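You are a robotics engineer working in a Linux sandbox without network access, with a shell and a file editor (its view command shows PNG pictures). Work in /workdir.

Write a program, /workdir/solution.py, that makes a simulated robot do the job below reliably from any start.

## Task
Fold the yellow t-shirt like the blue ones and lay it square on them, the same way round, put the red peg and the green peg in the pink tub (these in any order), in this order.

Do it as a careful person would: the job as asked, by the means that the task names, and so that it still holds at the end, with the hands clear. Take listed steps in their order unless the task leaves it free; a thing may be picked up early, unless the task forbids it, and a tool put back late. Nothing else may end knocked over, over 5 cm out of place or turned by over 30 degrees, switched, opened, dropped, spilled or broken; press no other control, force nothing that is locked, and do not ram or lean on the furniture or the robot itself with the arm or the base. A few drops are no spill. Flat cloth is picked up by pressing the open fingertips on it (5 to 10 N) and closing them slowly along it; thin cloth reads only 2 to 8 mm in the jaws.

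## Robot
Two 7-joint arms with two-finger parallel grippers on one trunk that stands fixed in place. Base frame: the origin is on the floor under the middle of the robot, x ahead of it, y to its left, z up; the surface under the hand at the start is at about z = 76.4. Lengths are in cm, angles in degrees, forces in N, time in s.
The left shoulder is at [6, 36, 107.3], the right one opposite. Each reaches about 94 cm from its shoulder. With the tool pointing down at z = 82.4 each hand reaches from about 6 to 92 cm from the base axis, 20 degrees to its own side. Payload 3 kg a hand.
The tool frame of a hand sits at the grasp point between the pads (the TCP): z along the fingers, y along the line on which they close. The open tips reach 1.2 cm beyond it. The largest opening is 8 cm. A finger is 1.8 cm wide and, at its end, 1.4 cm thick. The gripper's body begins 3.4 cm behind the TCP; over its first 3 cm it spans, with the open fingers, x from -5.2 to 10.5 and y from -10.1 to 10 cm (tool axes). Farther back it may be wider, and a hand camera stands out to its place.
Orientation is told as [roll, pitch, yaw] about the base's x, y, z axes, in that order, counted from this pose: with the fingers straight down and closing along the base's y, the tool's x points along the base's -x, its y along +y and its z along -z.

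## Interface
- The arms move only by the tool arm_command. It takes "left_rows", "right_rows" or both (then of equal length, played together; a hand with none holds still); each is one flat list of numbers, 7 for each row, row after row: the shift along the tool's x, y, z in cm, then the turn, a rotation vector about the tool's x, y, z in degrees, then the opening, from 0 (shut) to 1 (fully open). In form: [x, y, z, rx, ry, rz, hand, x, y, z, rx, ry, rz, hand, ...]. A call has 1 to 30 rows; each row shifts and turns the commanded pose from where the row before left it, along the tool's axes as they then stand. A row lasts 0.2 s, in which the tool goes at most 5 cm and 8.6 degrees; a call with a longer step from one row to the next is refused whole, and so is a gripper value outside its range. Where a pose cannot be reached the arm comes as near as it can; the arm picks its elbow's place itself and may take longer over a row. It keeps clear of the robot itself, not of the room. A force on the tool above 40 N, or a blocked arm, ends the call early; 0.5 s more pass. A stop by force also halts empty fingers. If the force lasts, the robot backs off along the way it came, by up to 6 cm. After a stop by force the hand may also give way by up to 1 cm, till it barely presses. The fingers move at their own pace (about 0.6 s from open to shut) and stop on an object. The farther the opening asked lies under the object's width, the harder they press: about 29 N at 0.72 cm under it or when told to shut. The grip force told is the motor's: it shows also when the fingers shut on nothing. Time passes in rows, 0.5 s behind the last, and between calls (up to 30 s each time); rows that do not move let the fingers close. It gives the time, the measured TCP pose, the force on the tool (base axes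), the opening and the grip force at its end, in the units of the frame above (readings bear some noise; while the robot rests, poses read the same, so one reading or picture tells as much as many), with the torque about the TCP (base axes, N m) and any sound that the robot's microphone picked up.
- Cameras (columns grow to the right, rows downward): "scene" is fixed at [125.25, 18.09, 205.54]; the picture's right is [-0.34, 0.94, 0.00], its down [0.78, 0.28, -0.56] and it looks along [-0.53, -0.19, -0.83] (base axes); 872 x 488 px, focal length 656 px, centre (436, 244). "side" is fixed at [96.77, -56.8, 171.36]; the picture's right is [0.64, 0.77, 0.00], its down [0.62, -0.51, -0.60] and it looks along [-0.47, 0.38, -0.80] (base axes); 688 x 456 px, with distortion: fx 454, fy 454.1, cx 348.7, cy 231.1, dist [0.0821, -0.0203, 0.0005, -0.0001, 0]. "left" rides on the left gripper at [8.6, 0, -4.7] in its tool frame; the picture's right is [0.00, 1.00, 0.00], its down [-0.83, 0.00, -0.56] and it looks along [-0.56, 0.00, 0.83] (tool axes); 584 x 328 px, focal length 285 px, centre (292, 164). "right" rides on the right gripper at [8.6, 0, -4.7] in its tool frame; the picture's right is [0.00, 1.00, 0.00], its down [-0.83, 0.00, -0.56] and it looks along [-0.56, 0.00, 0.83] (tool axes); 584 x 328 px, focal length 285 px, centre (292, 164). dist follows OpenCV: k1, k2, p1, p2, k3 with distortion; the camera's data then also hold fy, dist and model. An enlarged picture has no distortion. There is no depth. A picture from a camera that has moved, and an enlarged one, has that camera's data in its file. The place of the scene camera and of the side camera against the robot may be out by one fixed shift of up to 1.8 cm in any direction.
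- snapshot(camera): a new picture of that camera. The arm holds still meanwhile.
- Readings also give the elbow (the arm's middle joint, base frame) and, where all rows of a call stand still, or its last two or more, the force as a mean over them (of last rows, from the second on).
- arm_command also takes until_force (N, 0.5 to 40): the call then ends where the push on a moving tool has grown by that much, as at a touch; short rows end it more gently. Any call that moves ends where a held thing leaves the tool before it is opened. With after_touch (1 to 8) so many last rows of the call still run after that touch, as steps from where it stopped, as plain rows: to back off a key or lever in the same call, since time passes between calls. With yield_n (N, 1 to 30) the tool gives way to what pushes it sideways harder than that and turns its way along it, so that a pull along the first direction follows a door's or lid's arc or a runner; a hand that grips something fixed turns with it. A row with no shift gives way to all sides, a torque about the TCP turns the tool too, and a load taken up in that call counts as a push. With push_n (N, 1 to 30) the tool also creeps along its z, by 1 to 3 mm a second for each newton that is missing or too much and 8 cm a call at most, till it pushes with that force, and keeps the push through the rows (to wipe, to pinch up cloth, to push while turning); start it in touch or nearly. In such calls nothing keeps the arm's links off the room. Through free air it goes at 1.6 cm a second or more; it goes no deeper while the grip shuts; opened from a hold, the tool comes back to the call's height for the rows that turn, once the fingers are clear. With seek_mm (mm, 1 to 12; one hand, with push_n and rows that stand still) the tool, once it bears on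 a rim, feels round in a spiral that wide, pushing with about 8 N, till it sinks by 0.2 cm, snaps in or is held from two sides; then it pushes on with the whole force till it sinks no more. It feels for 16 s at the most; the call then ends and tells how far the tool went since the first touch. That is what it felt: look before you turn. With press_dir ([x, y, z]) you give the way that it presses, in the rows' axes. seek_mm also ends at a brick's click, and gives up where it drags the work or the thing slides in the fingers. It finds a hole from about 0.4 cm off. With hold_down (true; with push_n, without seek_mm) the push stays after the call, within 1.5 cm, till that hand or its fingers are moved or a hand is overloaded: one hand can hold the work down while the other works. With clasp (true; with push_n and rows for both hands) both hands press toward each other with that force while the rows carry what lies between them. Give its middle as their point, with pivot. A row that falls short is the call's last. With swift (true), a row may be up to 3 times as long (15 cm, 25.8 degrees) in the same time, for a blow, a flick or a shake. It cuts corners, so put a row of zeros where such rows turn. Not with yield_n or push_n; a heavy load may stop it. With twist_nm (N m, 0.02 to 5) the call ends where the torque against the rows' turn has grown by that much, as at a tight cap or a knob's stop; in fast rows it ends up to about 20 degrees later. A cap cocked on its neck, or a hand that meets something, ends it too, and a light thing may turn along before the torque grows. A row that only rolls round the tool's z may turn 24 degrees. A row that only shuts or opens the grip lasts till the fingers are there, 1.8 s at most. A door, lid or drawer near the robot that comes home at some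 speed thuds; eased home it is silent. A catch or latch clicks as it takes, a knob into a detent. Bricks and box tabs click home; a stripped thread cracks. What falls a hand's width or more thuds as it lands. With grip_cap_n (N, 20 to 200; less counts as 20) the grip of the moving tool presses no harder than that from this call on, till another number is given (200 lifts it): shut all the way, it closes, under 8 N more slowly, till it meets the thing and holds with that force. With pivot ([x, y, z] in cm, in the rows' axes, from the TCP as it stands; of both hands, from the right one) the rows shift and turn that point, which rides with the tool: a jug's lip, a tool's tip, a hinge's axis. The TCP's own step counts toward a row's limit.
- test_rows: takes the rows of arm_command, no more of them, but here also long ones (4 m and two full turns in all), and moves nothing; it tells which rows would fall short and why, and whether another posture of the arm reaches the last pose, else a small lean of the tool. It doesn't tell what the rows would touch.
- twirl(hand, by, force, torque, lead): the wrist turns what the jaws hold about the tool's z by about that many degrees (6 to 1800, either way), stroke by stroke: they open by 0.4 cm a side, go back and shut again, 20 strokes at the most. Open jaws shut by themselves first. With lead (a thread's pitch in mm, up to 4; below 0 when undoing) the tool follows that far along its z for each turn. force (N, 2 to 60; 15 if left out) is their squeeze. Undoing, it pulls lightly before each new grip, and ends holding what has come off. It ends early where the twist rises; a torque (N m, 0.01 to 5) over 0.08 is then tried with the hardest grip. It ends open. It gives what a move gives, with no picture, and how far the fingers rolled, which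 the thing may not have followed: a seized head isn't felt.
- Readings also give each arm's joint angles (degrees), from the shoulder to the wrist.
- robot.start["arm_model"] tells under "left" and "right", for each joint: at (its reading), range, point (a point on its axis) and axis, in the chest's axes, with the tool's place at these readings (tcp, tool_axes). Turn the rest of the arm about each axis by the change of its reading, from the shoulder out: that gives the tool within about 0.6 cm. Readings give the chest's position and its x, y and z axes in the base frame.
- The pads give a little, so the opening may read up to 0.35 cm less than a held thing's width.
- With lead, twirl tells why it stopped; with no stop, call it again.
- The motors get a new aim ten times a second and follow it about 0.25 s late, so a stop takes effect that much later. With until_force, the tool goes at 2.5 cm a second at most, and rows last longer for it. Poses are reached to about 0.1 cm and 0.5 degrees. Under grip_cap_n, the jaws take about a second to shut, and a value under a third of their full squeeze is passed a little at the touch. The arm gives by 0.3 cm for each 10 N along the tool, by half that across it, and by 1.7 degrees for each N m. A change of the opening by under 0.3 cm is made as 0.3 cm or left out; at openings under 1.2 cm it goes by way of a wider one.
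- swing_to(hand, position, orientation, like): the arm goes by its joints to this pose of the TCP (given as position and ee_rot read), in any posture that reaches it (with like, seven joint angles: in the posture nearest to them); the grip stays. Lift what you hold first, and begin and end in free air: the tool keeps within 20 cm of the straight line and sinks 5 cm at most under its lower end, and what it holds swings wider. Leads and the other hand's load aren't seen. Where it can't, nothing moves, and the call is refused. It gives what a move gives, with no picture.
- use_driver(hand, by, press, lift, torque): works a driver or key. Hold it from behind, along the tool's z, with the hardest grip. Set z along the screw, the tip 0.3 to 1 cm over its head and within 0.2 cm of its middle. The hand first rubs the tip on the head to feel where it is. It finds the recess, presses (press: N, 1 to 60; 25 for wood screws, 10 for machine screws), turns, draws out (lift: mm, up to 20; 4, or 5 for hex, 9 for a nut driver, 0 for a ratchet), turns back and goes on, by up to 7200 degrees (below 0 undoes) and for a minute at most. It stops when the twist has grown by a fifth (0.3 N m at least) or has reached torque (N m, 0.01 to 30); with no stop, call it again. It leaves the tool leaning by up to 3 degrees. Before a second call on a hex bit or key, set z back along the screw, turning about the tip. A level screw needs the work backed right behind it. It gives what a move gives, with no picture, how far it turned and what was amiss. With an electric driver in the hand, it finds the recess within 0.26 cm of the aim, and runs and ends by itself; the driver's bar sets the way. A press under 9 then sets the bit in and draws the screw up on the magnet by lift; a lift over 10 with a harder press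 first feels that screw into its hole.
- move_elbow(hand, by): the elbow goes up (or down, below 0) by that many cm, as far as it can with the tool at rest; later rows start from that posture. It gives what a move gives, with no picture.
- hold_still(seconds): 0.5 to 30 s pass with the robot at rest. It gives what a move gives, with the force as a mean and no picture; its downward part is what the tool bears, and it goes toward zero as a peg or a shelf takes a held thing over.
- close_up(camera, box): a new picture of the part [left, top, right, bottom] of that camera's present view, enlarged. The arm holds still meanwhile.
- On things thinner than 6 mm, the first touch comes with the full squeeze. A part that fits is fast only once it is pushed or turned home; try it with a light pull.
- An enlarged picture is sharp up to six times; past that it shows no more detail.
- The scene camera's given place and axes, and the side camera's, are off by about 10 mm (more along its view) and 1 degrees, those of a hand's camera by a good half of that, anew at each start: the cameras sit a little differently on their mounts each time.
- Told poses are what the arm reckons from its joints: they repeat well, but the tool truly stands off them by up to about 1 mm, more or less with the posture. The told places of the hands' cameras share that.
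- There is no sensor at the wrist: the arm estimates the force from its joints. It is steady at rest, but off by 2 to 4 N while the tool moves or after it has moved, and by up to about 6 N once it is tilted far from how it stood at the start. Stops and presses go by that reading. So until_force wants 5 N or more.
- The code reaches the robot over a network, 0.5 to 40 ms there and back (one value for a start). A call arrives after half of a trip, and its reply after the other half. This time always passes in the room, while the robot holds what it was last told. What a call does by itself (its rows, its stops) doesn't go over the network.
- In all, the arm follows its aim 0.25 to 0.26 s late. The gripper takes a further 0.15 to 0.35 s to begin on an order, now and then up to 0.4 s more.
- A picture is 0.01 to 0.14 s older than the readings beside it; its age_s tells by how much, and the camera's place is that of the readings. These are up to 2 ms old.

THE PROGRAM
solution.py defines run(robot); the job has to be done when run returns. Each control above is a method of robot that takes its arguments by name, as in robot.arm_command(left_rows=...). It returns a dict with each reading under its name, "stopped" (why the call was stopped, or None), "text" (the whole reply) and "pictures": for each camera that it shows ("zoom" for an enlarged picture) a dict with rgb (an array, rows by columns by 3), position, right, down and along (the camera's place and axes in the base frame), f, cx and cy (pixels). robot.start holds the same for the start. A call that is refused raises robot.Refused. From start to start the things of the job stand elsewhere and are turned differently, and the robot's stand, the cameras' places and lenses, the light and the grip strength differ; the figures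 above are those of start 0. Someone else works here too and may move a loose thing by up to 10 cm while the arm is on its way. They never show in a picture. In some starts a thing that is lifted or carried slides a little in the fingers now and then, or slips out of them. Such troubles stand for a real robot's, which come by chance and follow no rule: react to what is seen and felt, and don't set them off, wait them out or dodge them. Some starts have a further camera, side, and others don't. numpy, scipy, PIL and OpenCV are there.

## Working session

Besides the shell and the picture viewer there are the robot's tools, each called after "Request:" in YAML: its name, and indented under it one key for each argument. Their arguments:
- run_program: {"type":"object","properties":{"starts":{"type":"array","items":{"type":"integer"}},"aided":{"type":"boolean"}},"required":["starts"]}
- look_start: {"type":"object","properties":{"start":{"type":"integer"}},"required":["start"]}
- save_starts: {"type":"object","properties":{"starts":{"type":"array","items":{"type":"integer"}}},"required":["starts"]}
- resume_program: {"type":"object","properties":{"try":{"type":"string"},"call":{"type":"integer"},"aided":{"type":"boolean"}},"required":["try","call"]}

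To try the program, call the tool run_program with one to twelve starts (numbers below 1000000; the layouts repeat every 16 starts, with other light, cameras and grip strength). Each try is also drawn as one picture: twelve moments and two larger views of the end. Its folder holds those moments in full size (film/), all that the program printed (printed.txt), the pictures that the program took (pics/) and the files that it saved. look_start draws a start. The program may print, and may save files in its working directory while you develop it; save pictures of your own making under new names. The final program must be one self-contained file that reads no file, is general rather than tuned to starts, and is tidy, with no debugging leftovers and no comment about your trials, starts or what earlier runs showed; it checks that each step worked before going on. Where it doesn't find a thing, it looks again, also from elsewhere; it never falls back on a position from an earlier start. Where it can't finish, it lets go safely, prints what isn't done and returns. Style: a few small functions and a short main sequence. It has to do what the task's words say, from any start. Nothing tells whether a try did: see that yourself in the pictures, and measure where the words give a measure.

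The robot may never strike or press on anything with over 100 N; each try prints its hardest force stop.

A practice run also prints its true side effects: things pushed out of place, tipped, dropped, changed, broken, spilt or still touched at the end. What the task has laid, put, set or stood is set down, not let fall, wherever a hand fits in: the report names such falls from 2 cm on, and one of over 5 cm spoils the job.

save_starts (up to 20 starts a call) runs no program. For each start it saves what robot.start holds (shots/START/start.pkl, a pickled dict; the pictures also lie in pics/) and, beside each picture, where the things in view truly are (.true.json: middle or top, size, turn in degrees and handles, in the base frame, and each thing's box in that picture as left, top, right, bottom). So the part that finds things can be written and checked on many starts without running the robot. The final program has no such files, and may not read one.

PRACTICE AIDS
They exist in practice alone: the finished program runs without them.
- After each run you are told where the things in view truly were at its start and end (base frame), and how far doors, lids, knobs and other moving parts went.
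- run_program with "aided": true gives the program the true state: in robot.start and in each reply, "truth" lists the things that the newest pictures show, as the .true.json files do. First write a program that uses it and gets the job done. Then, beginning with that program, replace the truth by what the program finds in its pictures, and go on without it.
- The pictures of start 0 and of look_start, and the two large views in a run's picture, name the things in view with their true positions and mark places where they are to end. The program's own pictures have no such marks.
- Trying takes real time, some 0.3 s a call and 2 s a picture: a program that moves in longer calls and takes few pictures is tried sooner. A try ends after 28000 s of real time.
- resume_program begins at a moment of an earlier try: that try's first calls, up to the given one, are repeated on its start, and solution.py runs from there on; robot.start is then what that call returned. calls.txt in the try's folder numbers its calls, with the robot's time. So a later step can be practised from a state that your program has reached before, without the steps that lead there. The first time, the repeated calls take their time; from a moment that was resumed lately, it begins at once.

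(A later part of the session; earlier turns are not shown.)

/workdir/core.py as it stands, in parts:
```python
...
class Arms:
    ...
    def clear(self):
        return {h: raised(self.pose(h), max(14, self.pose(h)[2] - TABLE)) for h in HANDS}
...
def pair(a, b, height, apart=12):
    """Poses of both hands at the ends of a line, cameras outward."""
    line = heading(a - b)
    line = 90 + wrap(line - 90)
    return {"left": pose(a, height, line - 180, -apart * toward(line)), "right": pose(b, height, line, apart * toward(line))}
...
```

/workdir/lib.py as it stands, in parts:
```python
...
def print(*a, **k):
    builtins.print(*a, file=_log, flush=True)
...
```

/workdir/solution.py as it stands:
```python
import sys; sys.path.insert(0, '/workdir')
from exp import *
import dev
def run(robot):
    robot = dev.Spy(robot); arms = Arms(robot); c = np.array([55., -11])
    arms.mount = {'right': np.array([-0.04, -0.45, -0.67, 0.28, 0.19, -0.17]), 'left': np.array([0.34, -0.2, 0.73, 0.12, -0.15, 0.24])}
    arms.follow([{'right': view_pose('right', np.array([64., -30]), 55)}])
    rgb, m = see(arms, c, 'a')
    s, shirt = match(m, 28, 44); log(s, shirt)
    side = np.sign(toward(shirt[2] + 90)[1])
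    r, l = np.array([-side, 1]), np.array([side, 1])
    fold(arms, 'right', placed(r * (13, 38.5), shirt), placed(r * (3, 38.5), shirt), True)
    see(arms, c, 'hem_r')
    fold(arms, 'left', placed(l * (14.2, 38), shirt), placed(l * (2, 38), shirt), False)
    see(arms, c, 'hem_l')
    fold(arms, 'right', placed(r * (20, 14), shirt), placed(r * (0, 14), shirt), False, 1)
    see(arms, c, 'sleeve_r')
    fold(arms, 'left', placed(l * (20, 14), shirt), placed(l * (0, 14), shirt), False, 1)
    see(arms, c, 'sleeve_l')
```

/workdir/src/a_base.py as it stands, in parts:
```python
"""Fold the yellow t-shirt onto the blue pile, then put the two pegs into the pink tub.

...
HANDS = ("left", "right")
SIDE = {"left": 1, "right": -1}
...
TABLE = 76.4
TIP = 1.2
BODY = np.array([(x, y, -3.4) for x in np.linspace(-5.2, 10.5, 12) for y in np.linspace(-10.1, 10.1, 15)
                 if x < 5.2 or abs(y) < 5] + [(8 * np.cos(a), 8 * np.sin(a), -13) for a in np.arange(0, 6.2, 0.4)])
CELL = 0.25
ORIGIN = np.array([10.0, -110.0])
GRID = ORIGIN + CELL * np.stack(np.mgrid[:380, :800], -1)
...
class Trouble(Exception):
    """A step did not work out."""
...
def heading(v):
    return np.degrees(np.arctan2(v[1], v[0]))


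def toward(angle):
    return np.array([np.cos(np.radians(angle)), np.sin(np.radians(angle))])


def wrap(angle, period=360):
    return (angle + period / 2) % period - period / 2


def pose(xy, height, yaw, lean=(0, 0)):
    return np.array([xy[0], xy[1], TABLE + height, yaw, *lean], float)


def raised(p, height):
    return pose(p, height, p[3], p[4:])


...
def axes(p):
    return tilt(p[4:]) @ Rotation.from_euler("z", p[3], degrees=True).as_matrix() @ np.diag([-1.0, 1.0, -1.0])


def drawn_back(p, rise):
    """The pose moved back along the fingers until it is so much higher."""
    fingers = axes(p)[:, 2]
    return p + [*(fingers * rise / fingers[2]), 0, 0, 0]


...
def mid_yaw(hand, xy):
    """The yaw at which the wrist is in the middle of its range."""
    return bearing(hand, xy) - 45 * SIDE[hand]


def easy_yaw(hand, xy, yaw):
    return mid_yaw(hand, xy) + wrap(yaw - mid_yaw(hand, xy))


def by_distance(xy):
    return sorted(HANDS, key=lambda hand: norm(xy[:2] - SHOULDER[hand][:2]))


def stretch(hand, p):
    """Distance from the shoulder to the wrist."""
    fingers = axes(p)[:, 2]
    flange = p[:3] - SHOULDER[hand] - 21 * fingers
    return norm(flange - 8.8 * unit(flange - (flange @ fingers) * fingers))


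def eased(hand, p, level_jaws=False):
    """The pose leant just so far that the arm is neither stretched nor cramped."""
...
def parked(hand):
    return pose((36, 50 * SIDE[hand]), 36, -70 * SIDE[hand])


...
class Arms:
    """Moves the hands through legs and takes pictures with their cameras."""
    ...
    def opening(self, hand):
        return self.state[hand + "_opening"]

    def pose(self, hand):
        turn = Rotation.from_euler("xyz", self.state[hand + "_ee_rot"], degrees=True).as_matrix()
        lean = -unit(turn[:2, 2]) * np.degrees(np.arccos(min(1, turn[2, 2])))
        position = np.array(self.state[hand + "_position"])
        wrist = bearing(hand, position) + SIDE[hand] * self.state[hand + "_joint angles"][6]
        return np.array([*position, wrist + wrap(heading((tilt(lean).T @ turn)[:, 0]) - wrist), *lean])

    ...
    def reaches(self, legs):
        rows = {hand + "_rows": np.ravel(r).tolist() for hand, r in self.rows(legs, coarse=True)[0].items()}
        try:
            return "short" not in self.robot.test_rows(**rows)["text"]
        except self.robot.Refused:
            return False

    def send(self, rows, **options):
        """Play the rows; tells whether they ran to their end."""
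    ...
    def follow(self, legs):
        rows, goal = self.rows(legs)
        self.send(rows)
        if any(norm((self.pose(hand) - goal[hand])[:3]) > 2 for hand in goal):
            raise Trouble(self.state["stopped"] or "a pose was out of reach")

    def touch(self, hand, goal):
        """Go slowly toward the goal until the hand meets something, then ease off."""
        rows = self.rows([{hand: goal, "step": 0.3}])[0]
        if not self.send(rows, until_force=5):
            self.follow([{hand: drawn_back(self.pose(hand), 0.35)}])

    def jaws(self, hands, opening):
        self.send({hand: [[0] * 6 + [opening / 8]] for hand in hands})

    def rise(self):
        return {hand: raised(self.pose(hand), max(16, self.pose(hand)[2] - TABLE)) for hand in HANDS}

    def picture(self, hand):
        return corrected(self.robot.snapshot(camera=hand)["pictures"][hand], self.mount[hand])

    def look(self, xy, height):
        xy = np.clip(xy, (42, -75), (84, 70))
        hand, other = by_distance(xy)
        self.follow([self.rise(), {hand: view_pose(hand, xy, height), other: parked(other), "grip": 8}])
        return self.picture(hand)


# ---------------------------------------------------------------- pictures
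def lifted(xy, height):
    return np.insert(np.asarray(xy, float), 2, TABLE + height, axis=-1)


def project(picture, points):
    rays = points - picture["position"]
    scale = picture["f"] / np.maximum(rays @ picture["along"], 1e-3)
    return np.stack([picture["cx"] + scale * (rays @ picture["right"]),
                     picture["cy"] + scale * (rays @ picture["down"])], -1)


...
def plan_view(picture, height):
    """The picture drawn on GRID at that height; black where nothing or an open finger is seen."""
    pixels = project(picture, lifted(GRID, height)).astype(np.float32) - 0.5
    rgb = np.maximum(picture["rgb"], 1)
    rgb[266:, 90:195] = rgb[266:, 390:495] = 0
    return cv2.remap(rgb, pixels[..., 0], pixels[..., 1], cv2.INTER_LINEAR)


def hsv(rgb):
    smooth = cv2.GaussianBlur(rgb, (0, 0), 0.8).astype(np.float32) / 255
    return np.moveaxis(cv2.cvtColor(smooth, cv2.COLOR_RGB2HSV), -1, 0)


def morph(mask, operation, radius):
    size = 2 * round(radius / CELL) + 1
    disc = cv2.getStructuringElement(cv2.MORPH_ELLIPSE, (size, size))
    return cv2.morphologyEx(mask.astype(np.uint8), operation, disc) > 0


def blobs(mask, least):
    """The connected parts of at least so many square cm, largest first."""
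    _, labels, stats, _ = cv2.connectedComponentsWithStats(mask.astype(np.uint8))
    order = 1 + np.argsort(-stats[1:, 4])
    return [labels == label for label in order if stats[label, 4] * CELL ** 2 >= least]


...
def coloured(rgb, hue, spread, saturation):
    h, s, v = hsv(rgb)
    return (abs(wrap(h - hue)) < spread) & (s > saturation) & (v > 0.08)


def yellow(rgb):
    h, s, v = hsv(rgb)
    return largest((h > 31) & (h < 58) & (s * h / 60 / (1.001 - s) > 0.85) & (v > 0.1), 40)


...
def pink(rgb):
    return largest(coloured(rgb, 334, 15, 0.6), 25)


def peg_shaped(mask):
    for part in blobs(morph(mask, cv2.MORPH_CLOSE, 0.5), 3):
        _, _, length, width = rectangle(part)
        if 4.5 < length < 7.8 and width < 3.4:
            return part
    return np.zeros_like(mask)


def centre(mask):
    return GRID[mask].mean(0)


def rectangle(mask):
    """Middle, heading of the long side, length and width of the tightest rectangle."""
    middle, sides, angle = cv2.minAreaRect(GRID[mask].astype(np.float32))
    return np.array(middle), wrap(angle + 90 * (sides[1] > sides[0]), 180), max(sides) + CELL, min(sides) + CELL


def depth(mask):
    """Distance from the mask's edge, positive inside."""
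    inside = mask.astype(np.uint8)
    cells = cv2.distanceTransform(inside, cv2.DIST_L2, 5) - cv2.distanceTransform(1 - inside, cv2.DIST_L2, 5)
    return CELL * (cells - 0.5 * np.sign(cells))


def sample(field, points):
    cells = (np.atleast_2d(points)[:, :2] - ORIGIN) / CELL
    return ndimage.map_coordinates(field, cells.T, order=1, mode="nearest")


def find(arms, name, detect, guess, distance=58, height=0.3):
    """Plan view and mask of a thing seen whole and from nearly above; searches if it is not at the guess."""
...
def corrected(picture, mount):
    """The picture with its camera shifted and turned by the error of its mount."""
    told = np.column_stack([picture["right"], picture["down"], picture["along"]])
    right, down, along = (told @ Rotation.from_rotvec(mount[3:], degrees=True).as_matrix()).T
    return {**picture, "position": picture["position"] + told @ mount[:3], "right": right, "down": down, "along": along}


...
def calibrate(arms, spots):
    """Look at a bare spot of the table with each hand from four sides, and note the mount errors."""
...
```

View /workdir/v/m.png

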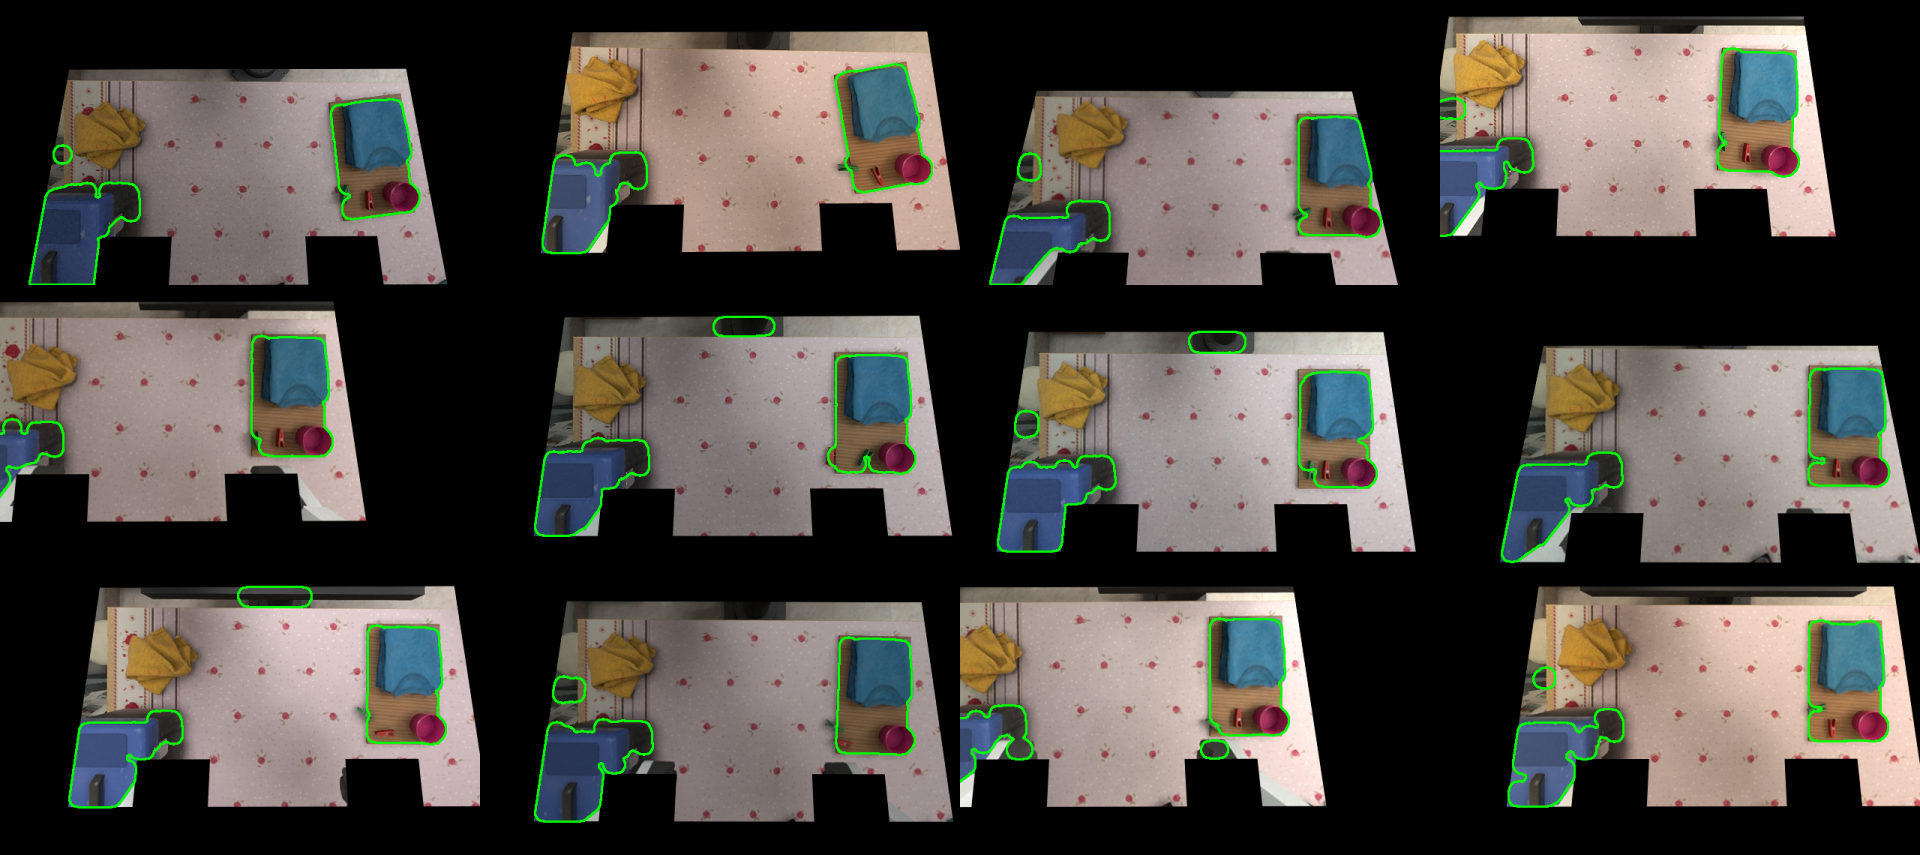

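```bash
cd /workdir/src && python3 - <<'E'
s=open('a_base.py').read()
s=s.replace('''    def picture(self, hand):
        return corrected(self.robot.snapshot(camera=hand)["pictures"][hand], self.mount[hand])
''','''    def picture(self, hand):
        """A new picture of the hand's camera, with the open fingers blacked out."""
        picture = corrected(self.robot.snapshot(camera=hand)["pictures"][hand], self.mount[hand])
        rgb, p = np.maximum(picture["rgb"], 1), self.pose(hand)
        for side in (1, -1):
            finger = np.array(list(product((-1.5, 1.7), (3.3 * side, 6.6 * side), (-2, 1.8))))
            outline = cv2.convexHull(project(picture, p[:3] + finger @ axes(p).T).astype(np.int32))
            cv2.fillConvexPoly(rgb, outline, (0, 0, 0))
        return {**picture, "rgb": rgb}
''')
s=s.replace('''    """The picture drawn on GRID at that height; black where nothing or an open finger is seen."""
    pixels = project(picture, lifted(GRID, height)).astype(np.float32) - 0.5
    rgb = np.maximum(picture["rgb"], 1)
    rgb[266:, 90:195] = rgb[266:, 390:495] = 0
    return cv2.remap(rgb, pixels''','''    """The picture drawn on GRID at that height; black where nothing is seen."""
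    pixels = project(picture, lifted(GRID, height)).astype(np.float32) - 0.5
    return cv2.remap(picture["rgb"], pixels''')
open('a_base.py','w').write(s)
E
cat > b_room.py <<'E'


# ---------------------------------------------------------------- the table

class Room:
    """What stands on the table, and the free lane beside the board in which the shirt is handled."""

    def __init__(self):
        self.heights = {}
        self.near = self.lane = self.left = self.tub = self.pile = None

    def note(self, name, mask, height, margin=0.5):
        self.heights[name] = height * morph(mask, cv2.MORPH_DILATE, margin).astype(np.float32)

    def height(self, points, but=()):
        return np.max([sample(field, points) for name, field in self.heights.items() if name not in but], axis=0)

    def clearance(self, p, but=()):
        """How far the gripper's body is above what lies under it."""
        points = p[:3] + BODY @ axes(p).T
        return np.min(points[:, 2] - TABLE - self.height(points, but))

    def allows(self, legs):
        """Whether the legs suit the arms' ranges and keep the grippers off the things on the table."""
        for hand in HANDS:
            poses = [leg[hand] for leg in legs if hand in leg]
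            if any(abs(p[3] - mid_yaw(hand, p)) > 155 or not 18.5 < stretch(hand, p) < 71.5 for p in poses):
                return False
            if any(self.clearance(p) < 0.5 for a, b in zip(poses, poses[1:]) for p in np.linspace(a, b, 6)):
                return False
        return True


def red_peg(rgb):
    return peg_shaped(coloured(rgb, 4, 11, 0.58))


def green_peg(rgb):
    return peg_shaped(coloured(rgb, 128, 28, 0.36))


PEGS = {"red peg": red_peg, "green peg": green_peg}


def large_things(rgb):
    """Masks of all that is large and darker or more colourful than the tablecloth, except the shirt."""
    h, s, v = hsv(rgb)
    seen = morph(rgb.any(axis=2), cv2.MORPH_ERODE, 0.5)
    shirt = morph(yellow(rgb) & (h > 34), cv2.MORPH_DILATE, 1)
    other = ((s > 0.38) | (v < 0.5 * np.median(v[seen]))) & seen & ~shirt
    return blobs(morph(morph(other, cv2.MORPH_CLOSE, 0.5), cv2.MORPH_OPEN, 3), 30)


def survey(arms):
    """Find the pile, calibrate the hand cameras and map the table."""
    room = Room()
    _, pile = find(arms, "blue pile", blue, (52, 20), height=PILE_HEIGHT)
    room.pile = centre(pile)
    calibrate(arms, {"left": room.pile + (6, 30), "right": room.pile + (6, -42)})
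    room.note("pile", pile, PILE_HEIGHT + 0.3)
    tall, board = np.zeros_like(pile), pile.copy()
    for shift in ((10, -8), (24, -52)):
        picture = arms.look(room.pile + shift, 58)
        rgb = plan_view(picture, 0.8)
        for part in large_things(rgb):
            if (part & morph(pile, cv2.MORPH_DILATE, 4)).any():
                board |= part
            elif centre(part)[0] > room.pile[0] + 5 and abs(centre(part)[1] - room.pile[1] + 35) > 25:
                tall |= part
        for name, detect in PEGS.items():
            if name not in room.heights and detect(rgb).any():
                room.note(name, detect(rgb), 2.4)
        if room.tub is None and pink(rgb).any():
            room.tub = centre(pink(rgb))
            room.note("tub", pink(plan_view(picture, TUB_RIM)), TUB_RIM)
        dev.show("survey", rgb, tall | board, whole=True)  # dev
    room.note("board", board, 0.8)
    room.note("tall", np.maximum.accumulate(tall), 22, 1)
    room.near, room.left = GRID[board].min(0) - (3, 0)
    right = GRID[tall & (GRID[..., 1] < room.left) & (GRID[..., 0] < 90)][:, 1].max(initial=-200)
    room.lane = min(max(room.left - 28, right + 31.5), room.left - 24)
    dev.log("room", room.pile, room.near, room.left, right, room.lane, list(room.heights))  # dev
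    return room


def first_workable(arms, room, plans):
    """The first plan (any values, then its legs) that is clear of things and in reach, or None."""
    tests = 0  # dev
    for plan in plans:
        if room.allows(plan[-1]):
            tests += 1  # dev
            if arms.reaches([arms.rise()] + plan[-1]):
                dev.log("   plan after tests", tests)  # dev
                return plan
    dev.log("   NO PLAN after tests", tests)  # dev
    return None
E
cat > c_shirt.py <<'E'


# ---------------------------------------------------------------- the shirt's shape
# Shirt coordinates are (across from the middle, down from the neck). A lie is
# (x, y, heading of the collar, side), where side tells which half counts as positive across.

HALF = np.array([(0, 1.7), (2.7, 1.3), (5.2, 0), (14.1, 4.6), (25.3, 11.4), (20.8, 19.8), (16.6, 18.7), (15.5, 41), (0, 41)])
OUTLINE = np.vstack([HALF, HALF[-2:0:-1] * (-1, 1)])
RIM = np.vstack([np.linspace(a, b, int(norm(b - a)), endpoint=False) for a, b in zip(OUTLINE, np.roll(OUTLINE, -1, 0))])
PRINT = (0, 16.3)
SIDE_FOLD = 9.2
CROSS_FOLD = 22.0


def shirt_axes(lie):
    return np.array([lie[3] * toward(lie[2] + 90), -toward(lie[2])])


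def placed(points, lie):
    return lie[:2] + np.asarray(points, float) @ shirt_axes(lie)


def local(points, lie):
    return (points - lie[:2]) @ shirt_axes(lie).T


def side_kernel(side, step, reach):
    """Weights that reward cloth just inside, and bare table just outside, the outline of one side."""
    down, across = step * np.mgrid[-reach:reach + 1, -reach:reach + 1]
    shape = np.zeros(down.shape, np.uint8)
    cv2.fillPoly(shape, [np.round(((OUTLINE - (0, 20)) / step + reach) * 16).astype(np.int32)], 1, shift=4)
    inside = step * (ndimage.distance_transform_edt(shape) - ndimage.distance_transform_edt(1 - shape))
    weights = np.select([inside > 2.5, inside > 0, inside > -2.5], [0.15, 1, -1]) * (down < 14) * (side * across < 6)
    return (weights / np.where(weights > 0, weights[weights > 0].sum(), -weights[weights < 0].sum())).astype(np.float32)


def match_side(mask, side):
    """Score and lie of the best fit of collar, shoulder, sleeve and seam of one side."""
    corner = np.maximum(np.argwhere(mask).min(0) - 40, 0)
    end = np.argwhere(mask).max(0) + 40
    small = mask[corner[0]:end[0]:2, corner[1]:end[1]:2].astype(np.float32)
    kernel, fits = side_kernel(side, 2 * CELL, 64), []
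    for angle in range(0, 360, 4):
        turned = cv2.warpAffine(kernel, cv2.getRotationMatrix2D((64, 64), angle + 180, 1), kernel.shape)
        _, score, _, best = cv2.minMaxLoc(cv2.filter2D(small, -1, turned, borderType=cv2.BORDER_CONSTANT))
        neck = ORIGIN + CELL * (corner + 2 * np.array(best[::-1])) + 20 * toward(angle)
        fits.append((score, *neck, angle))
    score, *start = max(fits)
    field, rim = depth(mask), RIM[RIM[:, 0] > -5]
    best = least_squares(lambda s: sample(field, placed(rim, np.append(s, side))), start, loss="cauchy", f_scale=0.7, diff_step=1e-4)
    return score, np.append(best.x, side)


class Shirt:
    """One look at the shirt."""

    def __init__(self, arms, guess):
        self.rgb, self.mask = find(arms, "yellow t-shirt", yellow, guess)
        self.field, self.centre = depth(self.mask), centre(self.mask)

    def sides(self):
        """Scores and lies of both sides, the better first; the side nearer the robot is favoured."""
        fits = [match_side(self.mask, side) for side in (1, -1)]
        dev.log("   sides", [(round(s, 2), lie.round(1).tolist(), round(self.misfit(lie), 1), self.shows_print(lie)) for s, lie in fits])  # dev
        return sorted(fits, key=lambda fit: 0.04 * shirt_axes(fit[1])[0, 0] - fit[0])

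    def misfit(self, lie):
        """How far neck, shoulder, seam and hem of this side are from lying flat."""
        rim = RIM[(RIM[:, 0] > -4) & (RIM[:, 0] < 16.4) & ((RIM[:, 1] < 6) | (RIM[:, 1] > 22))]
        return np.sort(abs(sample(self.field, placed(rim, lie))))[-4]

    def shows_print(self, lie):
        red = coloured(self.rgb, 8, 14, 0.5) & self.mask
        return bool(red.sum() * CELL ** 2 > 4 and norm(local(centre(red), lie) - PRINT) < 3.5)

    def tips(self):
        hull = cv2.convexHull(GRID[self.mask].astype(np.float32))
        return cv2.approxPolyDP(hull, 1.5, True)[:, 0].astype(float)

    def pinch_point(self, target, yaw):
        """The point nearest the target at which both fingertips come down on cloth."""
        points, jaw = GRID[self.mask][::2], 2.2 * toward(yaw + 90)
        room = np.min([sample(self.field, points + jaw), sample(self.field, points - jaw), sample(self.field, points) - 1.3], axis=0)
        return points[np.argmin(norm(points - target, axis=1) + 3 * np.maximum(0, 0.4 - room))]


# ---------------------------------------------------------------- handling cloth

BITE = 3.4


def approach(spots, bite=BITE):
    """Legs that bring open fingers just over the spots and park an idle hand."""
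    idle = {hand: parked(hand) for hand in HANDS if hand not in spots}
    above = {hand: eased(hand, drawn_back(p, 11)) for hand, p in spots.items()}
    return [{**idle, **above, "grip": bite}, {hand: drawn_back(p, 2) for hand, p in spots.items()}, spots]


def pinch(arms, spots, bite=BITE, drift=None):
    """Press the open fingertips on the cloth and close them slowly along it."""
    arms.follow([arms.rise()] + approach(spots, bite)[:2])
    for closing in (7, 11):
        rows = {}
        for hand, p in spots.items():
            slide = axes(p).T @ np.append((0, 0) if drift is None else drift, 0) / closing
            rows[hand] = [[0, 0, 0.4, 0, 0, 0, bite / 8]] * 4 + [[0, 0, 0, 0, 0, 0, bite / 8]] * 5
            rows[hand] += [[*slide[:2], 0.02, 0, 0, 0, gap / 8] for gap in np.linspace(bite, 0, closing + 1)[1:]]
        arms.send(rows, push_n=8)
        spots = {hand: p for hand, p in spots.items() if arms.opening(hand) < 0.1}
        if not spots:
            return
        dev.log("   PINCH MISSED", list(spots))  # dev
        bite += 1
        above = {hand: drawn_back(p, 2) for hand, p in spots.items()}
        arms.follow([above, {**above, "grip": bite}])
    raise Trouble("a pinch took no cloth")


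def carry(arms, spots, legs, bite=BITE, drift=None):
    """Pinch the cloth at the spots, take it through the legs and let it go."""
    pinch(arms, spots, bite, drift)
    arms.follow(legs)
    dev.scene(arms)  # dev
    held = all(arms.opening(hand) >= 0.1 for hand in spots)
    arms.jaws(spots, 3.2)
    if not held:
        dev.log("   SLIPPED")  # dev


def trail(arms, room, shirt, tip):
    """Lift the shirt by one tip until it hangs free and lay it out across the lane."""
    end = np.array([max(room.near + 14, 40), room.left - 9])

    def plans():
        for hand, turn, end_yaw in product(HANDS[::-1], (0, 180, 45, -45, 90, -90), (90, -90, 0)):
            yaw = easy_yaw(hand, tip, heading(shirt.centre - tip) + turn)
            point = shirt.pinch_point(tip, yaw)
            floor = room.height(point)[0] + np.clip(900 / (shirt.mask.sum() * CELL ** 2) - 1, 0, 1.5)
            spots = {hand: eased(hand, pose(point, floor + 1.5, yaw), True)}
            path = [raised(spots[hand], 30), pose(end - (0, 53), 53, end_yaw), pose(end, 3.5, end_yaw)]
            legs = [{hand: eased(hand, p)} for p in path]
            yield spots, legs, approach(spots) + legs

    plan = first_workable(arms, room, plans())
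    if plan is None:
        raise Trouble("the t-shirt is out of reach")
    carry(arms, *plan[:2])


def both_hands(points, turns, apart, offset=0):
    """Spots for both hands at two points, jaws across the line between them; also that line's heading."""
    left, right = sorted(points, key=lambda point: -point[1])
    line, spots = heading(left - right), {}
    for hand, point, turn in zip(HANDS, (left, right), turns):
        yaw = easy_yaw(hand, point, line + 180 * (hand == "left") + turn)
        spots[hand] = eased(hand, pose(point, 1.5, yaw, -apart * SIDE[hand] * toward(line)), True)
    return spots, line


def lay_out(arms, room, points, span, hang):
    """Hold the shirt taut by two points and lay it down moving away from the robot; tells whether it could."""
    def plans():
        for turns, apart, line in product(product((0, 180), repeat=2), (0, 10), (90, 102, 114)):
            spots, held = both_hands(points, turns, apart)
            end = np.array([min(max(room.near, 28) + hang + 4, 82), room.lane + (line - 90) / 8])

            def abreast(back, height):
                middle = end - back * toward(line - 90)
                return {hand: eased(hand, pose(middle + SIDE[hand] * span / 2 * toward(line), height, p[3] + line - held,
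                                               -apart * SIDE[hand] * toward(line))) for hand, p in spots.items()}

            legs = [{hand: eased(hand, raised(p, 14)) for hand, p in spots.items()}, abreast(hang - 6, hang + 4),
                    {**abreast(hang + 6, hang + 4), "step": 1.8}, {**abreast(5, 4), "step": 4}, {**abreast(0, 2.6), "step": 2.5}]
            yield spots, legs, approach(spots) + legs

    plan = first_workable(arms, room, plans())
    if plan:
        carry(arms, *plan[:2])
        room.held = [plan[1][-1][hand][:2] for hand in HANDS]
    return plan is not None


def hold_tips(arms, room, shirt):
    """Spread the shirt by the two tips farthest apart, other than those it was last held by."""
    for a, b in sorted(combinations(shirt.tips(), 2), key=lambda pair: -norm(pair[0] - pair[1]))[:6]:
        if norm(a - b) > 38 and not all(any(norm(tip - old) < 9 for old in room.held) for tip in (a, b)):
            points = [shirt.pinch_point(tip, heading(a - b)) for tip in (a, b)]
            dev.show("tips", shirt.rgb, shirt.mask, pts=points)  # dev
            if lay_out(arms, room, points, norm(points[0] - points[1]) + 1, 31):
                return True
    return False


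def hold_side(arms, room, shirt, lie):
    """Spread the shirt by a shoulder and the hem corner of the same side."""
    corner = min(shirt.tips(), key=lambda tip: norm(local(tip, lie) - (18, 44)))
    points = [shirt.pinch_point(target, lie[2]) for target in (placed((13, 6.5), lie), corner)]
    dev.show("side", shirt.rgb, shirt.mask, [placed(OUTLINE, lie)], points)  # dev
    return lay_out(arms, room, points, max(norm(points[0] - points[1]), 30) + 0.5, 39)


def spread(arms, room):
    """Work the shirt until it lies face up with its near side flat; gives that look and lie."""
    guess = (room.near + 22, room.lane - 25)
    for _ in range(12):
        shirt = Shirt(arms, guess)
        guess = (max(room.near, 28) + 21, room.lane)
        if abs(shirt.centre[1] - room.lane) > 22:
            tip = min(shirt.tips(), key=lambda tip: abs(tip[1] - room.lane))
        else:
            score, lie = shirt.sides()[0]
            if score > 0.6 and shirt.misfit(lie) < 1.5 and shirt.shows_print(lie) and shirt_axes(lie)[0, 0] < 0:
                return shirt, lie
            if score > 0.68 and hold_side(arms, room, shirt, lie) or hold_tips(arms, room, shirt):
                continue
            tip = min(shirt.tips(), key=lambda tip: tip[1])
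        dev.show("trail", shirt.rgb, shirt.mask, pts=[tip])  # dev
        trail(arms, room, shirt, tip)
        room.held = []
    raise Trouble("the t-shirt would not lie flat")


# ---------------------------------------------------------------- folding

def fold_first_side(arms, room, shirt, lie):
    """Hold the shirt on the fold line and lay it down on its face, so that the side drops onto its back."""
    points = placed([(SIDE_FOLD, 4.6), (SIDE_FOLD, 38.5)], lie)
    dev.show("first", shirt.rgb, shirt.mask, [placed(OUTLINE, lie)], points)  # dev
    if not lay_out(arms, room, points, norm(points[0] - points[1]) + 0.3, 35):
        raise Trouble("the first fold is out of reach")


def arc(start, way, reach, share):
    """Place and height of a point that is so far through its swing over a fold line reach away."""
    angle = np.pi * share
    return start + way * reach * (1 - np.cos(angle)), 1.5 + 0.8 * reach * np.sin(angle) + 1.1 * share


def fold_second_side(arms, room):
    """Swing the near sleeve and hem corner over onto the back; gives the shirt's lie."""
    shirt = Shirt(arms, (max(room.near, 28) + 21, room.lane))
    _, lie = min(shirt.sides(), key=lambda fit: shirt_axes(fit[1])[0, 0] - 3 * fit[0])
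    cloth = local(GRID[shirt.mask], lie)
    far = np.array([cloth[abs(cloth[:, 1] - down) < 2, 0].min(initial=0) for down in range(6, 39, 4)])
    dev.log("   far edge", far, "misfit", shirt.misfit(lie))  # dev
    dev.show("second", shirt.rgb, shirt.mask, [placed(OUTLINE, lie)])  # dev
    if shirt.misfit(lie) > 2.2 or shirt.shows_print(lie) or abs(far + SIDE_FOLD).max() > 2.4:
        raise Trouble("the first fold came out crooked")
    line = np.clip(np.median(far) + 2 * SIDE_FOLD, 8, 10)
    way, bite = -shirt_axes(lie)[0], 3.0
    points = [shirt.pinch_point(placed(target, lie), lie[2]) for target in ((23.5, 13.5), (15.5, 40))]
    points.sort(key=lambda point: -point[1])

    def plans():
        for turns, apart in product(product((0, 180), repeat=2), (0, 10, 16)):
            spots, held = both_hands(points, [turn + wrap(lie[2] - heading(points[0] - points[1]), 180) for turn in turns], 0)
            spots = {hand: p + [0, 0, 0, 0, *(-apart * SIDE[hand] * toward(90 + wrap(lie[2] - 90, 180)))] for hand, p in spots.items()}
            legs = [{"step": 2.5} for _ in range(6)]
            for hand, p in spots.items():
                across, down = local(p[:2], lie)
                reach = across - bite / 2 - line + 0.8 * (down > 30)
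                for leg, share in zip(legs, np.linspace(0, 1, 7)[1:]):
                    leg[hand] = eased(hand, pose(*arc(p[:2] + way * bite / 2, way, reach, share), p[3], p[4:] - 18 * share * way))
            yield spots, legs, approach(spots) + legs

    plan = first_workable(arms, room, plans())
    if plan is None:
        raise Trouble("the second fold is out of reach")
    carry(arms, *plan[:2], bite, way * bite / 2)
    return lie


def fold_in_half(arms, room, lie):
    """Swing the hem up onto the shoulders."""
    shirt = Shirt(arms, placed((0, 20), lie))
    middle, angle, length, width = rectangle(shirt.mask)
    dev.log("   strip", middle, angle, length, width, shirt.mask.sum() * CELL ** 2 / length / width)  # dev
    dev.show("strip", shirt.rgb, shirt.mask)  # dev
    if abs(length - 41) > 4 or abs(width - 2 * SIDE_FOLD) > 3.5:
        raise Trouble("the second fold came out crooked")
    way, bite = toward(lie[2] + wrap(angle - lie[2], 180)), 3.0
    point = shirt.pinch_point(middle - way * length / 2, heading(way) + 90)
    reach = (middle - point) @ way + length / 2 - CROSS_FOLD - bite / 2

    def plans():
        for hand, turn in product(by_distance(middle), (90, -90)):
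            spots = {hand: eased(hand, pose(point, 1.6, easy_yaw(hand, middle, heading(way) + turn)), True)}
            legs = [{hand: eased(hand, pose(*arc(point + way * bite / 2, way, reach, share), spots[hand][3], -18 * share * way) + [0, 0, share, 0, 0, 0]),
                     "step": 3} for share in np.linspace(0, 1, 9)[1:]]
            yield spots, legs, approach(spots) + legs

    plan = first_workable(arms, room, plans())
    if plan is None:
        raise Trouble("the last fold is out of reach")
    carry(arms, *plan[:2], bite, way * bite / 2)
    return middle + way * 10, heading(way)


def stack(arms, room, guess, collar):
    """Take the folded shirt by its fold and lay it on the pile, turning it face up on the way."""
    _, pile = find(arms, "blue pile", blue, room.pile, 45, PILE_HEIGHT)
    target, facing, pile_length, pile_width = rectangle(pile)
    shirt = Shirt(arms, guess)
    middle, angle, length, width = rectangle(shirt.mask)
    dev.log("   packet", middle, angle, length, width, shirt.mask.sum() * CELL ** 2 / length / width, "pile", target, facing, pile_length, pile_width)  # dev
    dev.show("packet", shirt.rgb, shirt.mask)  # dev
    if abs(wrap(angle - collar, 180)) > 45:
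        length, width = width, length
    collar += wrap(angle - collar, 90)
    if abs(length - CROSS_FOLD) > 5 or abs(width - 2 * SIDE_FOLD) > 5:
        raise Trouble("the last fold came out crooked")
    point, ahead = middle - (length / 2 - 2.5) * toward(collar), toward(facing)
    end = target - (length / 2 - 1.5) * ahead

    def plans():
        for hand, turn, lean in product(by_distance(target), (1, -1), (18, 8, 0, -10)):
            end_yaw = easy_yaw(hand, end, facing - 90 * turn * SIDE[hand])
            spots = {hand: eased(hand, pose(point, 2.2, end_yaw - wrap(facing - collar + 180)), True)}
            top = PILE_HEIGHT + length
            path = [(raised(spots[hand], top), 4), (pose(end + (length + 1) * ahead, top + 3, end_yaw), 4),
                    (pose(end + length * ahead, top, end_yaw), 0.6), (pose(end + 3 * ahead, PILE_HEIGHT + 4, end_yaw, lean * ahead), 2.5),
                    (pose(end, PILE_HEIGHT + 2.8, end_yaw, lean * ahead), 1.5)]
            legs = [{hand: eased(hand, p), "step": step} for p, step in path]
            yield spots, legs, approach(spots) + legs

    plan = first_workable(arms, room, plans())
    if plan is None:
        raise Trouble("the pile is out of reach")
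    carry(arms, *plan[:2], 3.6)
    rgb, mask = find(arms, "yellow t-shirt", yellow, target, 45, PILE_HEIGHT + 1)
    dev.log("   stacked", rectangle(mask), "pile", rectangle(pile))  # dev
    dev.show("stacked", rgb, mask)  # dev
    room.note("pile", pile | mask, PILE_HEIGHT + 3)


def fold_shirt(arms, room):
    room.held = []
    for attempt in range(3):
        try:
            fold_first_side(arms, room, *spread(arms, room))
            lie = fold_second_side(arms, room)
            return stack(arms, room, *fold_in_half(arms, room, lie))
        except Trouble as trouble:
            dev.log("TROUBLE", trouble)  # dev
            let_go(arms, room)
            if dev.late(): break  # dev
    dev.log("SHIRT NOT DONE")  # dev
E
cat > d_pegs.py <<'E'


# ---------------------------------------------------------------- pegs

def peg_grasps(room, name, mask):
    """Grasps across the peg that keep clear of its neighbours, the plainest first."""
    middle, angle, _, _ = rectangle(mask)
    floor = sample(room.heights["board"], middle)[0]
    options = product(HANDS, (0, 180), (0, 15, -15, 30, -30), (0, 12, -12, 24, -24, 34, -34), (0, 1, -1))
    for hand, flip, skew, lean, shift in sorted(options, key=lambda o: abs(o[2]) + abs(o[3]) + 12 * abs(o[4])
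                                                + 200 * by_distance(room.tub).index(o[0])):
        yaw = easy_yaw(hand, middle, angle + flip + skew)
        grasp = pose(middle + shift * toward(angle), floor + TIP + 0.2, yaw, lean * toward(yaw))
        gap = 3.4 + abs(skew) / 20
        tips = [grasp[:2] + a * toward(yaw) + b * toward(yaw + 90) for a in (-1, 0, 1)
                for b in (-gap / 2 - 1.6, -gap / 2, gap / 2, gap / 2 + 1.6)]
        if room.height(np.array(tips), but=("board",)).max() < 0.5:
            yield hand, grasp, gap, shift * np.cos(np.radians(flip)), approach({hand: grasp}, gap)


def take_peg(arms, room, name):
    """Pick the peg up; gives the hand, and how far along the peg from its middle it holds."""
    _, mask = find(arms, name, PEGS[name], room.places[name], 26, 1.8)
    room.places[name] = centre(mask)
    room.heights.pop(name, None)
    dev.log("   peg", name, rectangle(mask))  # dev
    plan = first_workable(arms, room, peg_grasps(room, name, mask))
    if plan is None:
        raise Trouble(f"the {name} cannot be reached")
    hand, grasp, gap, shift, legs = plan
    dev.log("   grasp", hand, grasp, gap, shift)  # dev
    arms.follow([arms.rise()] + legs[:2])
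    arms.touch(hand, drawn_back(grasp, -1.2))
    arms.jaws([hand], 0)
    arms.follow([{hand: drawn_back(arms.pose(hand), 6), "step": 2.5}])
    if not 0.7 < arms.opening(hand) < 2.6:
        raise Trouble(f"the {name} is not in the fingers")
    return hand, shift


def set_in_tub(arms, room, hand, shift):
    """Lower the held peg into the tub until it touches, across a peg that already lies there."""
    def plans():
        for yaw in sorted(range(-180, 180, 10), key=lambda yaw: -abs(wrap(yaw - room.last_peg, 180))):
            low = pose(room.tub + shift * toward(yaw), TUB_FLOOR + TIP + 0.2, easy_yaw(hand, room.tub, yaw))
            legs = [{hand: eased(hand, raised(arms.pose(hand), 12))}, {hand: eased(hand, raised(low, 12))},
                    {hand: eased(hand, raised(low, TUB_RIM + 2.5), True), "step": 2.5}, {hand: eased(hand, low, True)}]
            yield yaw, legs

    plan = first_workable(arms, room, plans())
    if plan is None:
        raise Trouble("the tub cannot be reached")
    room.last_peg, legs = plan
    arms.follow(legs[:-1])
    arms.touch(hand, drawn_back(legs[-1][hand], -0.4))
    if arms.pose(hand)[2] > TABLE + TUB_RIM + 0.6:
        raise Trouble("the peg met the tub's rim")
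    arms.jaws([hand], arms.opening(hand) + 1)
    arms.follow([{hand: drawn_back(arms.pose(hand), 7), "step": 2.5}])


def pegs_in_tub(arms, room):
    """Look into the tub; gives the names of the pegs seen in it."""
    rgb, tub = find(arms, "pink tub", pink, room.tub, 26, TUB_RIM)
    room.tub = centre(tub)
    room.note("tub", tub, TUB_RIM, 0.25)
    inside = norm(GRID - room.tub, axis=-1) < 3.8
    areas = {"red peg": (coloured(rgb, 4, 11, 0.58) & inside).sum() * CELL ** 2, "green peg": (coloured(rgb, 128, 28, 0.36) & inside).sum() * CELL ** 2}
    dev.log("   tub", room.tub, rectangle(tub), areas)  # dev
    dev.show("tub", rgb, tub)  # dev
    return [name for name in PEGS if areas[name] > 1]


def stow_pegs(arms, room):
    room.last_peg = 25
    room.places = {name: centre(room.heights[name] > 0) if name in room.heights else room.tub for name in PEGS}
    for _ in range(8):
        stowed = pegs_in_tub(arms, room)
        left = [name for name in PEGS if name not in stowed]
        if not left:
            return
        try:
            set_in_tub(arms, room, *take_peg(arms, room, left[0]))
        except Trouble as trouble:
            dev.log("TROUBLE", trouble)  # dev
            let_go(arms, room)
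    raise Trouble("a peg would not go into the tub")


# ---------------------------------------------------------------- the job

def let_go(arms, room):
    """Bring down whatever the hands hold, open them and lift them clear."""
    holding = [hand for hand in HANDS if arms.grip[hand] == 0 and arms.opening(hand) >= 0.1]
    low = {}
    for hand in holding:
        p = arms.pose(hand)
        low[hand] = drawn_back(p, -max(0, min(room.clearance(p) - 2, p[2] - TABLE - room.height(p)[0] - 3)))
    if low:
        arms.send(arms.rows([low])[0])
    arms.jaws(HANDS, 3.2)
    arms.send(arms.rows([arms.rise()])[0])


def run(robot):
    robot = dev.Spy(robot)  # dev
    arms = Arms(robot)
    room = survey(arms)
    fold_shirt(arms, room)
    stow_pegs(arms, room)
    arms.follow([arms.rise(), {hand: parked(hand) for hand in HANDS}])
E
sed -i 's/^TIP = 1.2$/TIP = 1.2\nPILE_HEIGHT = 5.0\nTUB_RIM, TUB_FLOOR = 4.9, 1.2/' a_base.py
cd /workdir; cat > build.py <<'E'
import sys, glob, re
src = ''.join(open(f).read() for f in sorted(glob.glob('/workdir/src/[a-z]_*.py')))
if len(sys.argv) > 1 and sys.argv[1] == 'final':
    src = ''.join(l for l in src.splitlines(True) if not l.rstrip().endswith('# dev'))
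    assert 'dev.' not in src
open('/workdir/solution.py', 'w').write(src); compile(src, 'solution.py', 'exec'); print(len(src.splitlines()), 'lines')
E
cat > dev.py <<'E'
"""Practice harness: logs calls and the truth, saves debug pictures."""
import os, re, time, builtins, json, cv2, numpy as np
np.set_printoptions(precision=1, suppress=True)
T0 = time.time()
LIMIT = 1500
def log(*a, **k):
    with open('log.txt', 'a') as f: builtins.print(*a, file=f)
def start_no():
    m = re.search(r'start(\d+)', os.getcwd()); return int(m.group(1)) if m else 0
def late(): return time.time() - T0 > LIMIT
count = [0]
def save(name, rgb):
    count[0] += 1; log(f'   [d{count[0]:02d}_{name}]'); cv2.imwrite(f'd{count[0]:02d}_{name}.png', np.ascontiguousarray(rgb[:, :, ::-1]))
def cell(xy): return np.round((np.asarray(xy) - (10, -110)) / .25).astype(int)
def show(name, rgb, mask=None, polys=(), pts=(), whole=False):
    im = rgb.copy()
    np.savez_compressed(f'm{count[0] + 1:02d}_{name}.npz', mask=mask)
    cv2.imwrite(f'p{count[0] + 1:02d}_{name}.png', rgb[:, :, ::-1])
    cv2.drawContours(im, cv2.findContours(mask.astype(np.uint8), 0, 1)[0], -1, (0, 255, 0), 1)
    for p in polys: cv2.polylines(im, [cell(p)[:, ::-1].astype(np.int32)], True, (0, 0, 255), 1)
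    for p in pts: cv2.circle(im, tuple(int(v) for v in cell(p[:2])[::-1]), 3, (255, 0, 0), -1)
    if not whole and mask.any():
        lo, hi = np.argwhere(mask).min(0), np.argwhere(mask).max(0); r, c = (lo + hi) // 2
        k = 2 if max(hi - lo) < 105 else 1
        im = np.pad(im, ((150, 150), (150, 150), (0, 0)))[r + 150 - 110 // k:r + 150 + 110 // k, c + 150 - 130 // k:c + 150 + 130 // k]
        im = cv2.resize(im, (260, 220), interpolation=cv2.INTER_CUBIC)
    save(name, im)
def scene(arms): pass
class Late(Exception): pass
class Spy:
    def __init__(s, robot):
        s.r = robot; s.start = robot.start; s.Refused = robot.Refused; s.n = 0; s.truth = robot.start.get('truth')
    def __getattr__(s, name):
        def call(**kw):
            if os.path.exists('/workdir/STOP'): raise Late()
            r = getattr(s.r, name)(**kw); s.n += 1
            if name in ('snapshot', 'close_up'):
                s.truth = r.get('truth') or s.truth
                y = [t for t in r.get('truth') or [] if t['name'] == 'yellow t-shirt']
                log(f'#{s.n} {name} {kw}', *([y[0]['own_corners'], y[0]['neck'], y[0]['lies_open'], y[0]['top_z']] if y else []))
                if r.get('truth'): json.dump(r['truth'], open(f'truth{s.n:03d}.json', 'w'))
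            elif name == 'test_rows':
                if 'short' in r['text']: log(f'#{s.n} test', r['text'][:170].replace('\n', ' '))
            elif 't' in r:
                hs = [h for h in ('left', 'right') if h + '_rows' in kw or kw.get('hand') == h]
                log(f"#{s.n} t={r['t']} real {time.time() - T0:.0f}", *[f"{h[0]}{len(kw.get(h + '_rows', [])) // 7}: {np.array(r[h+'_position'])} {np.round(r[h+'_ee_rot'])} F{r[h+'_force'][2]} o{r[h+'_opening']}" for h in hs], {k: v for k, v in kw.items() if 'rows' not in k} or '', r['stopped'] or '', *[l for l in re.sub(r'(left|right) joints allow[^]]*]', '', r['text']).split('\n') if (':' not in l[:24] or 'sound' in l or 'short' in l) and l.strip() and 'joints allow' not in l])
            return r
        return call
E
python3 build.py; python3 -m pyflakes solution.py 2>/dev/null | head
```

```text
937 lines
```

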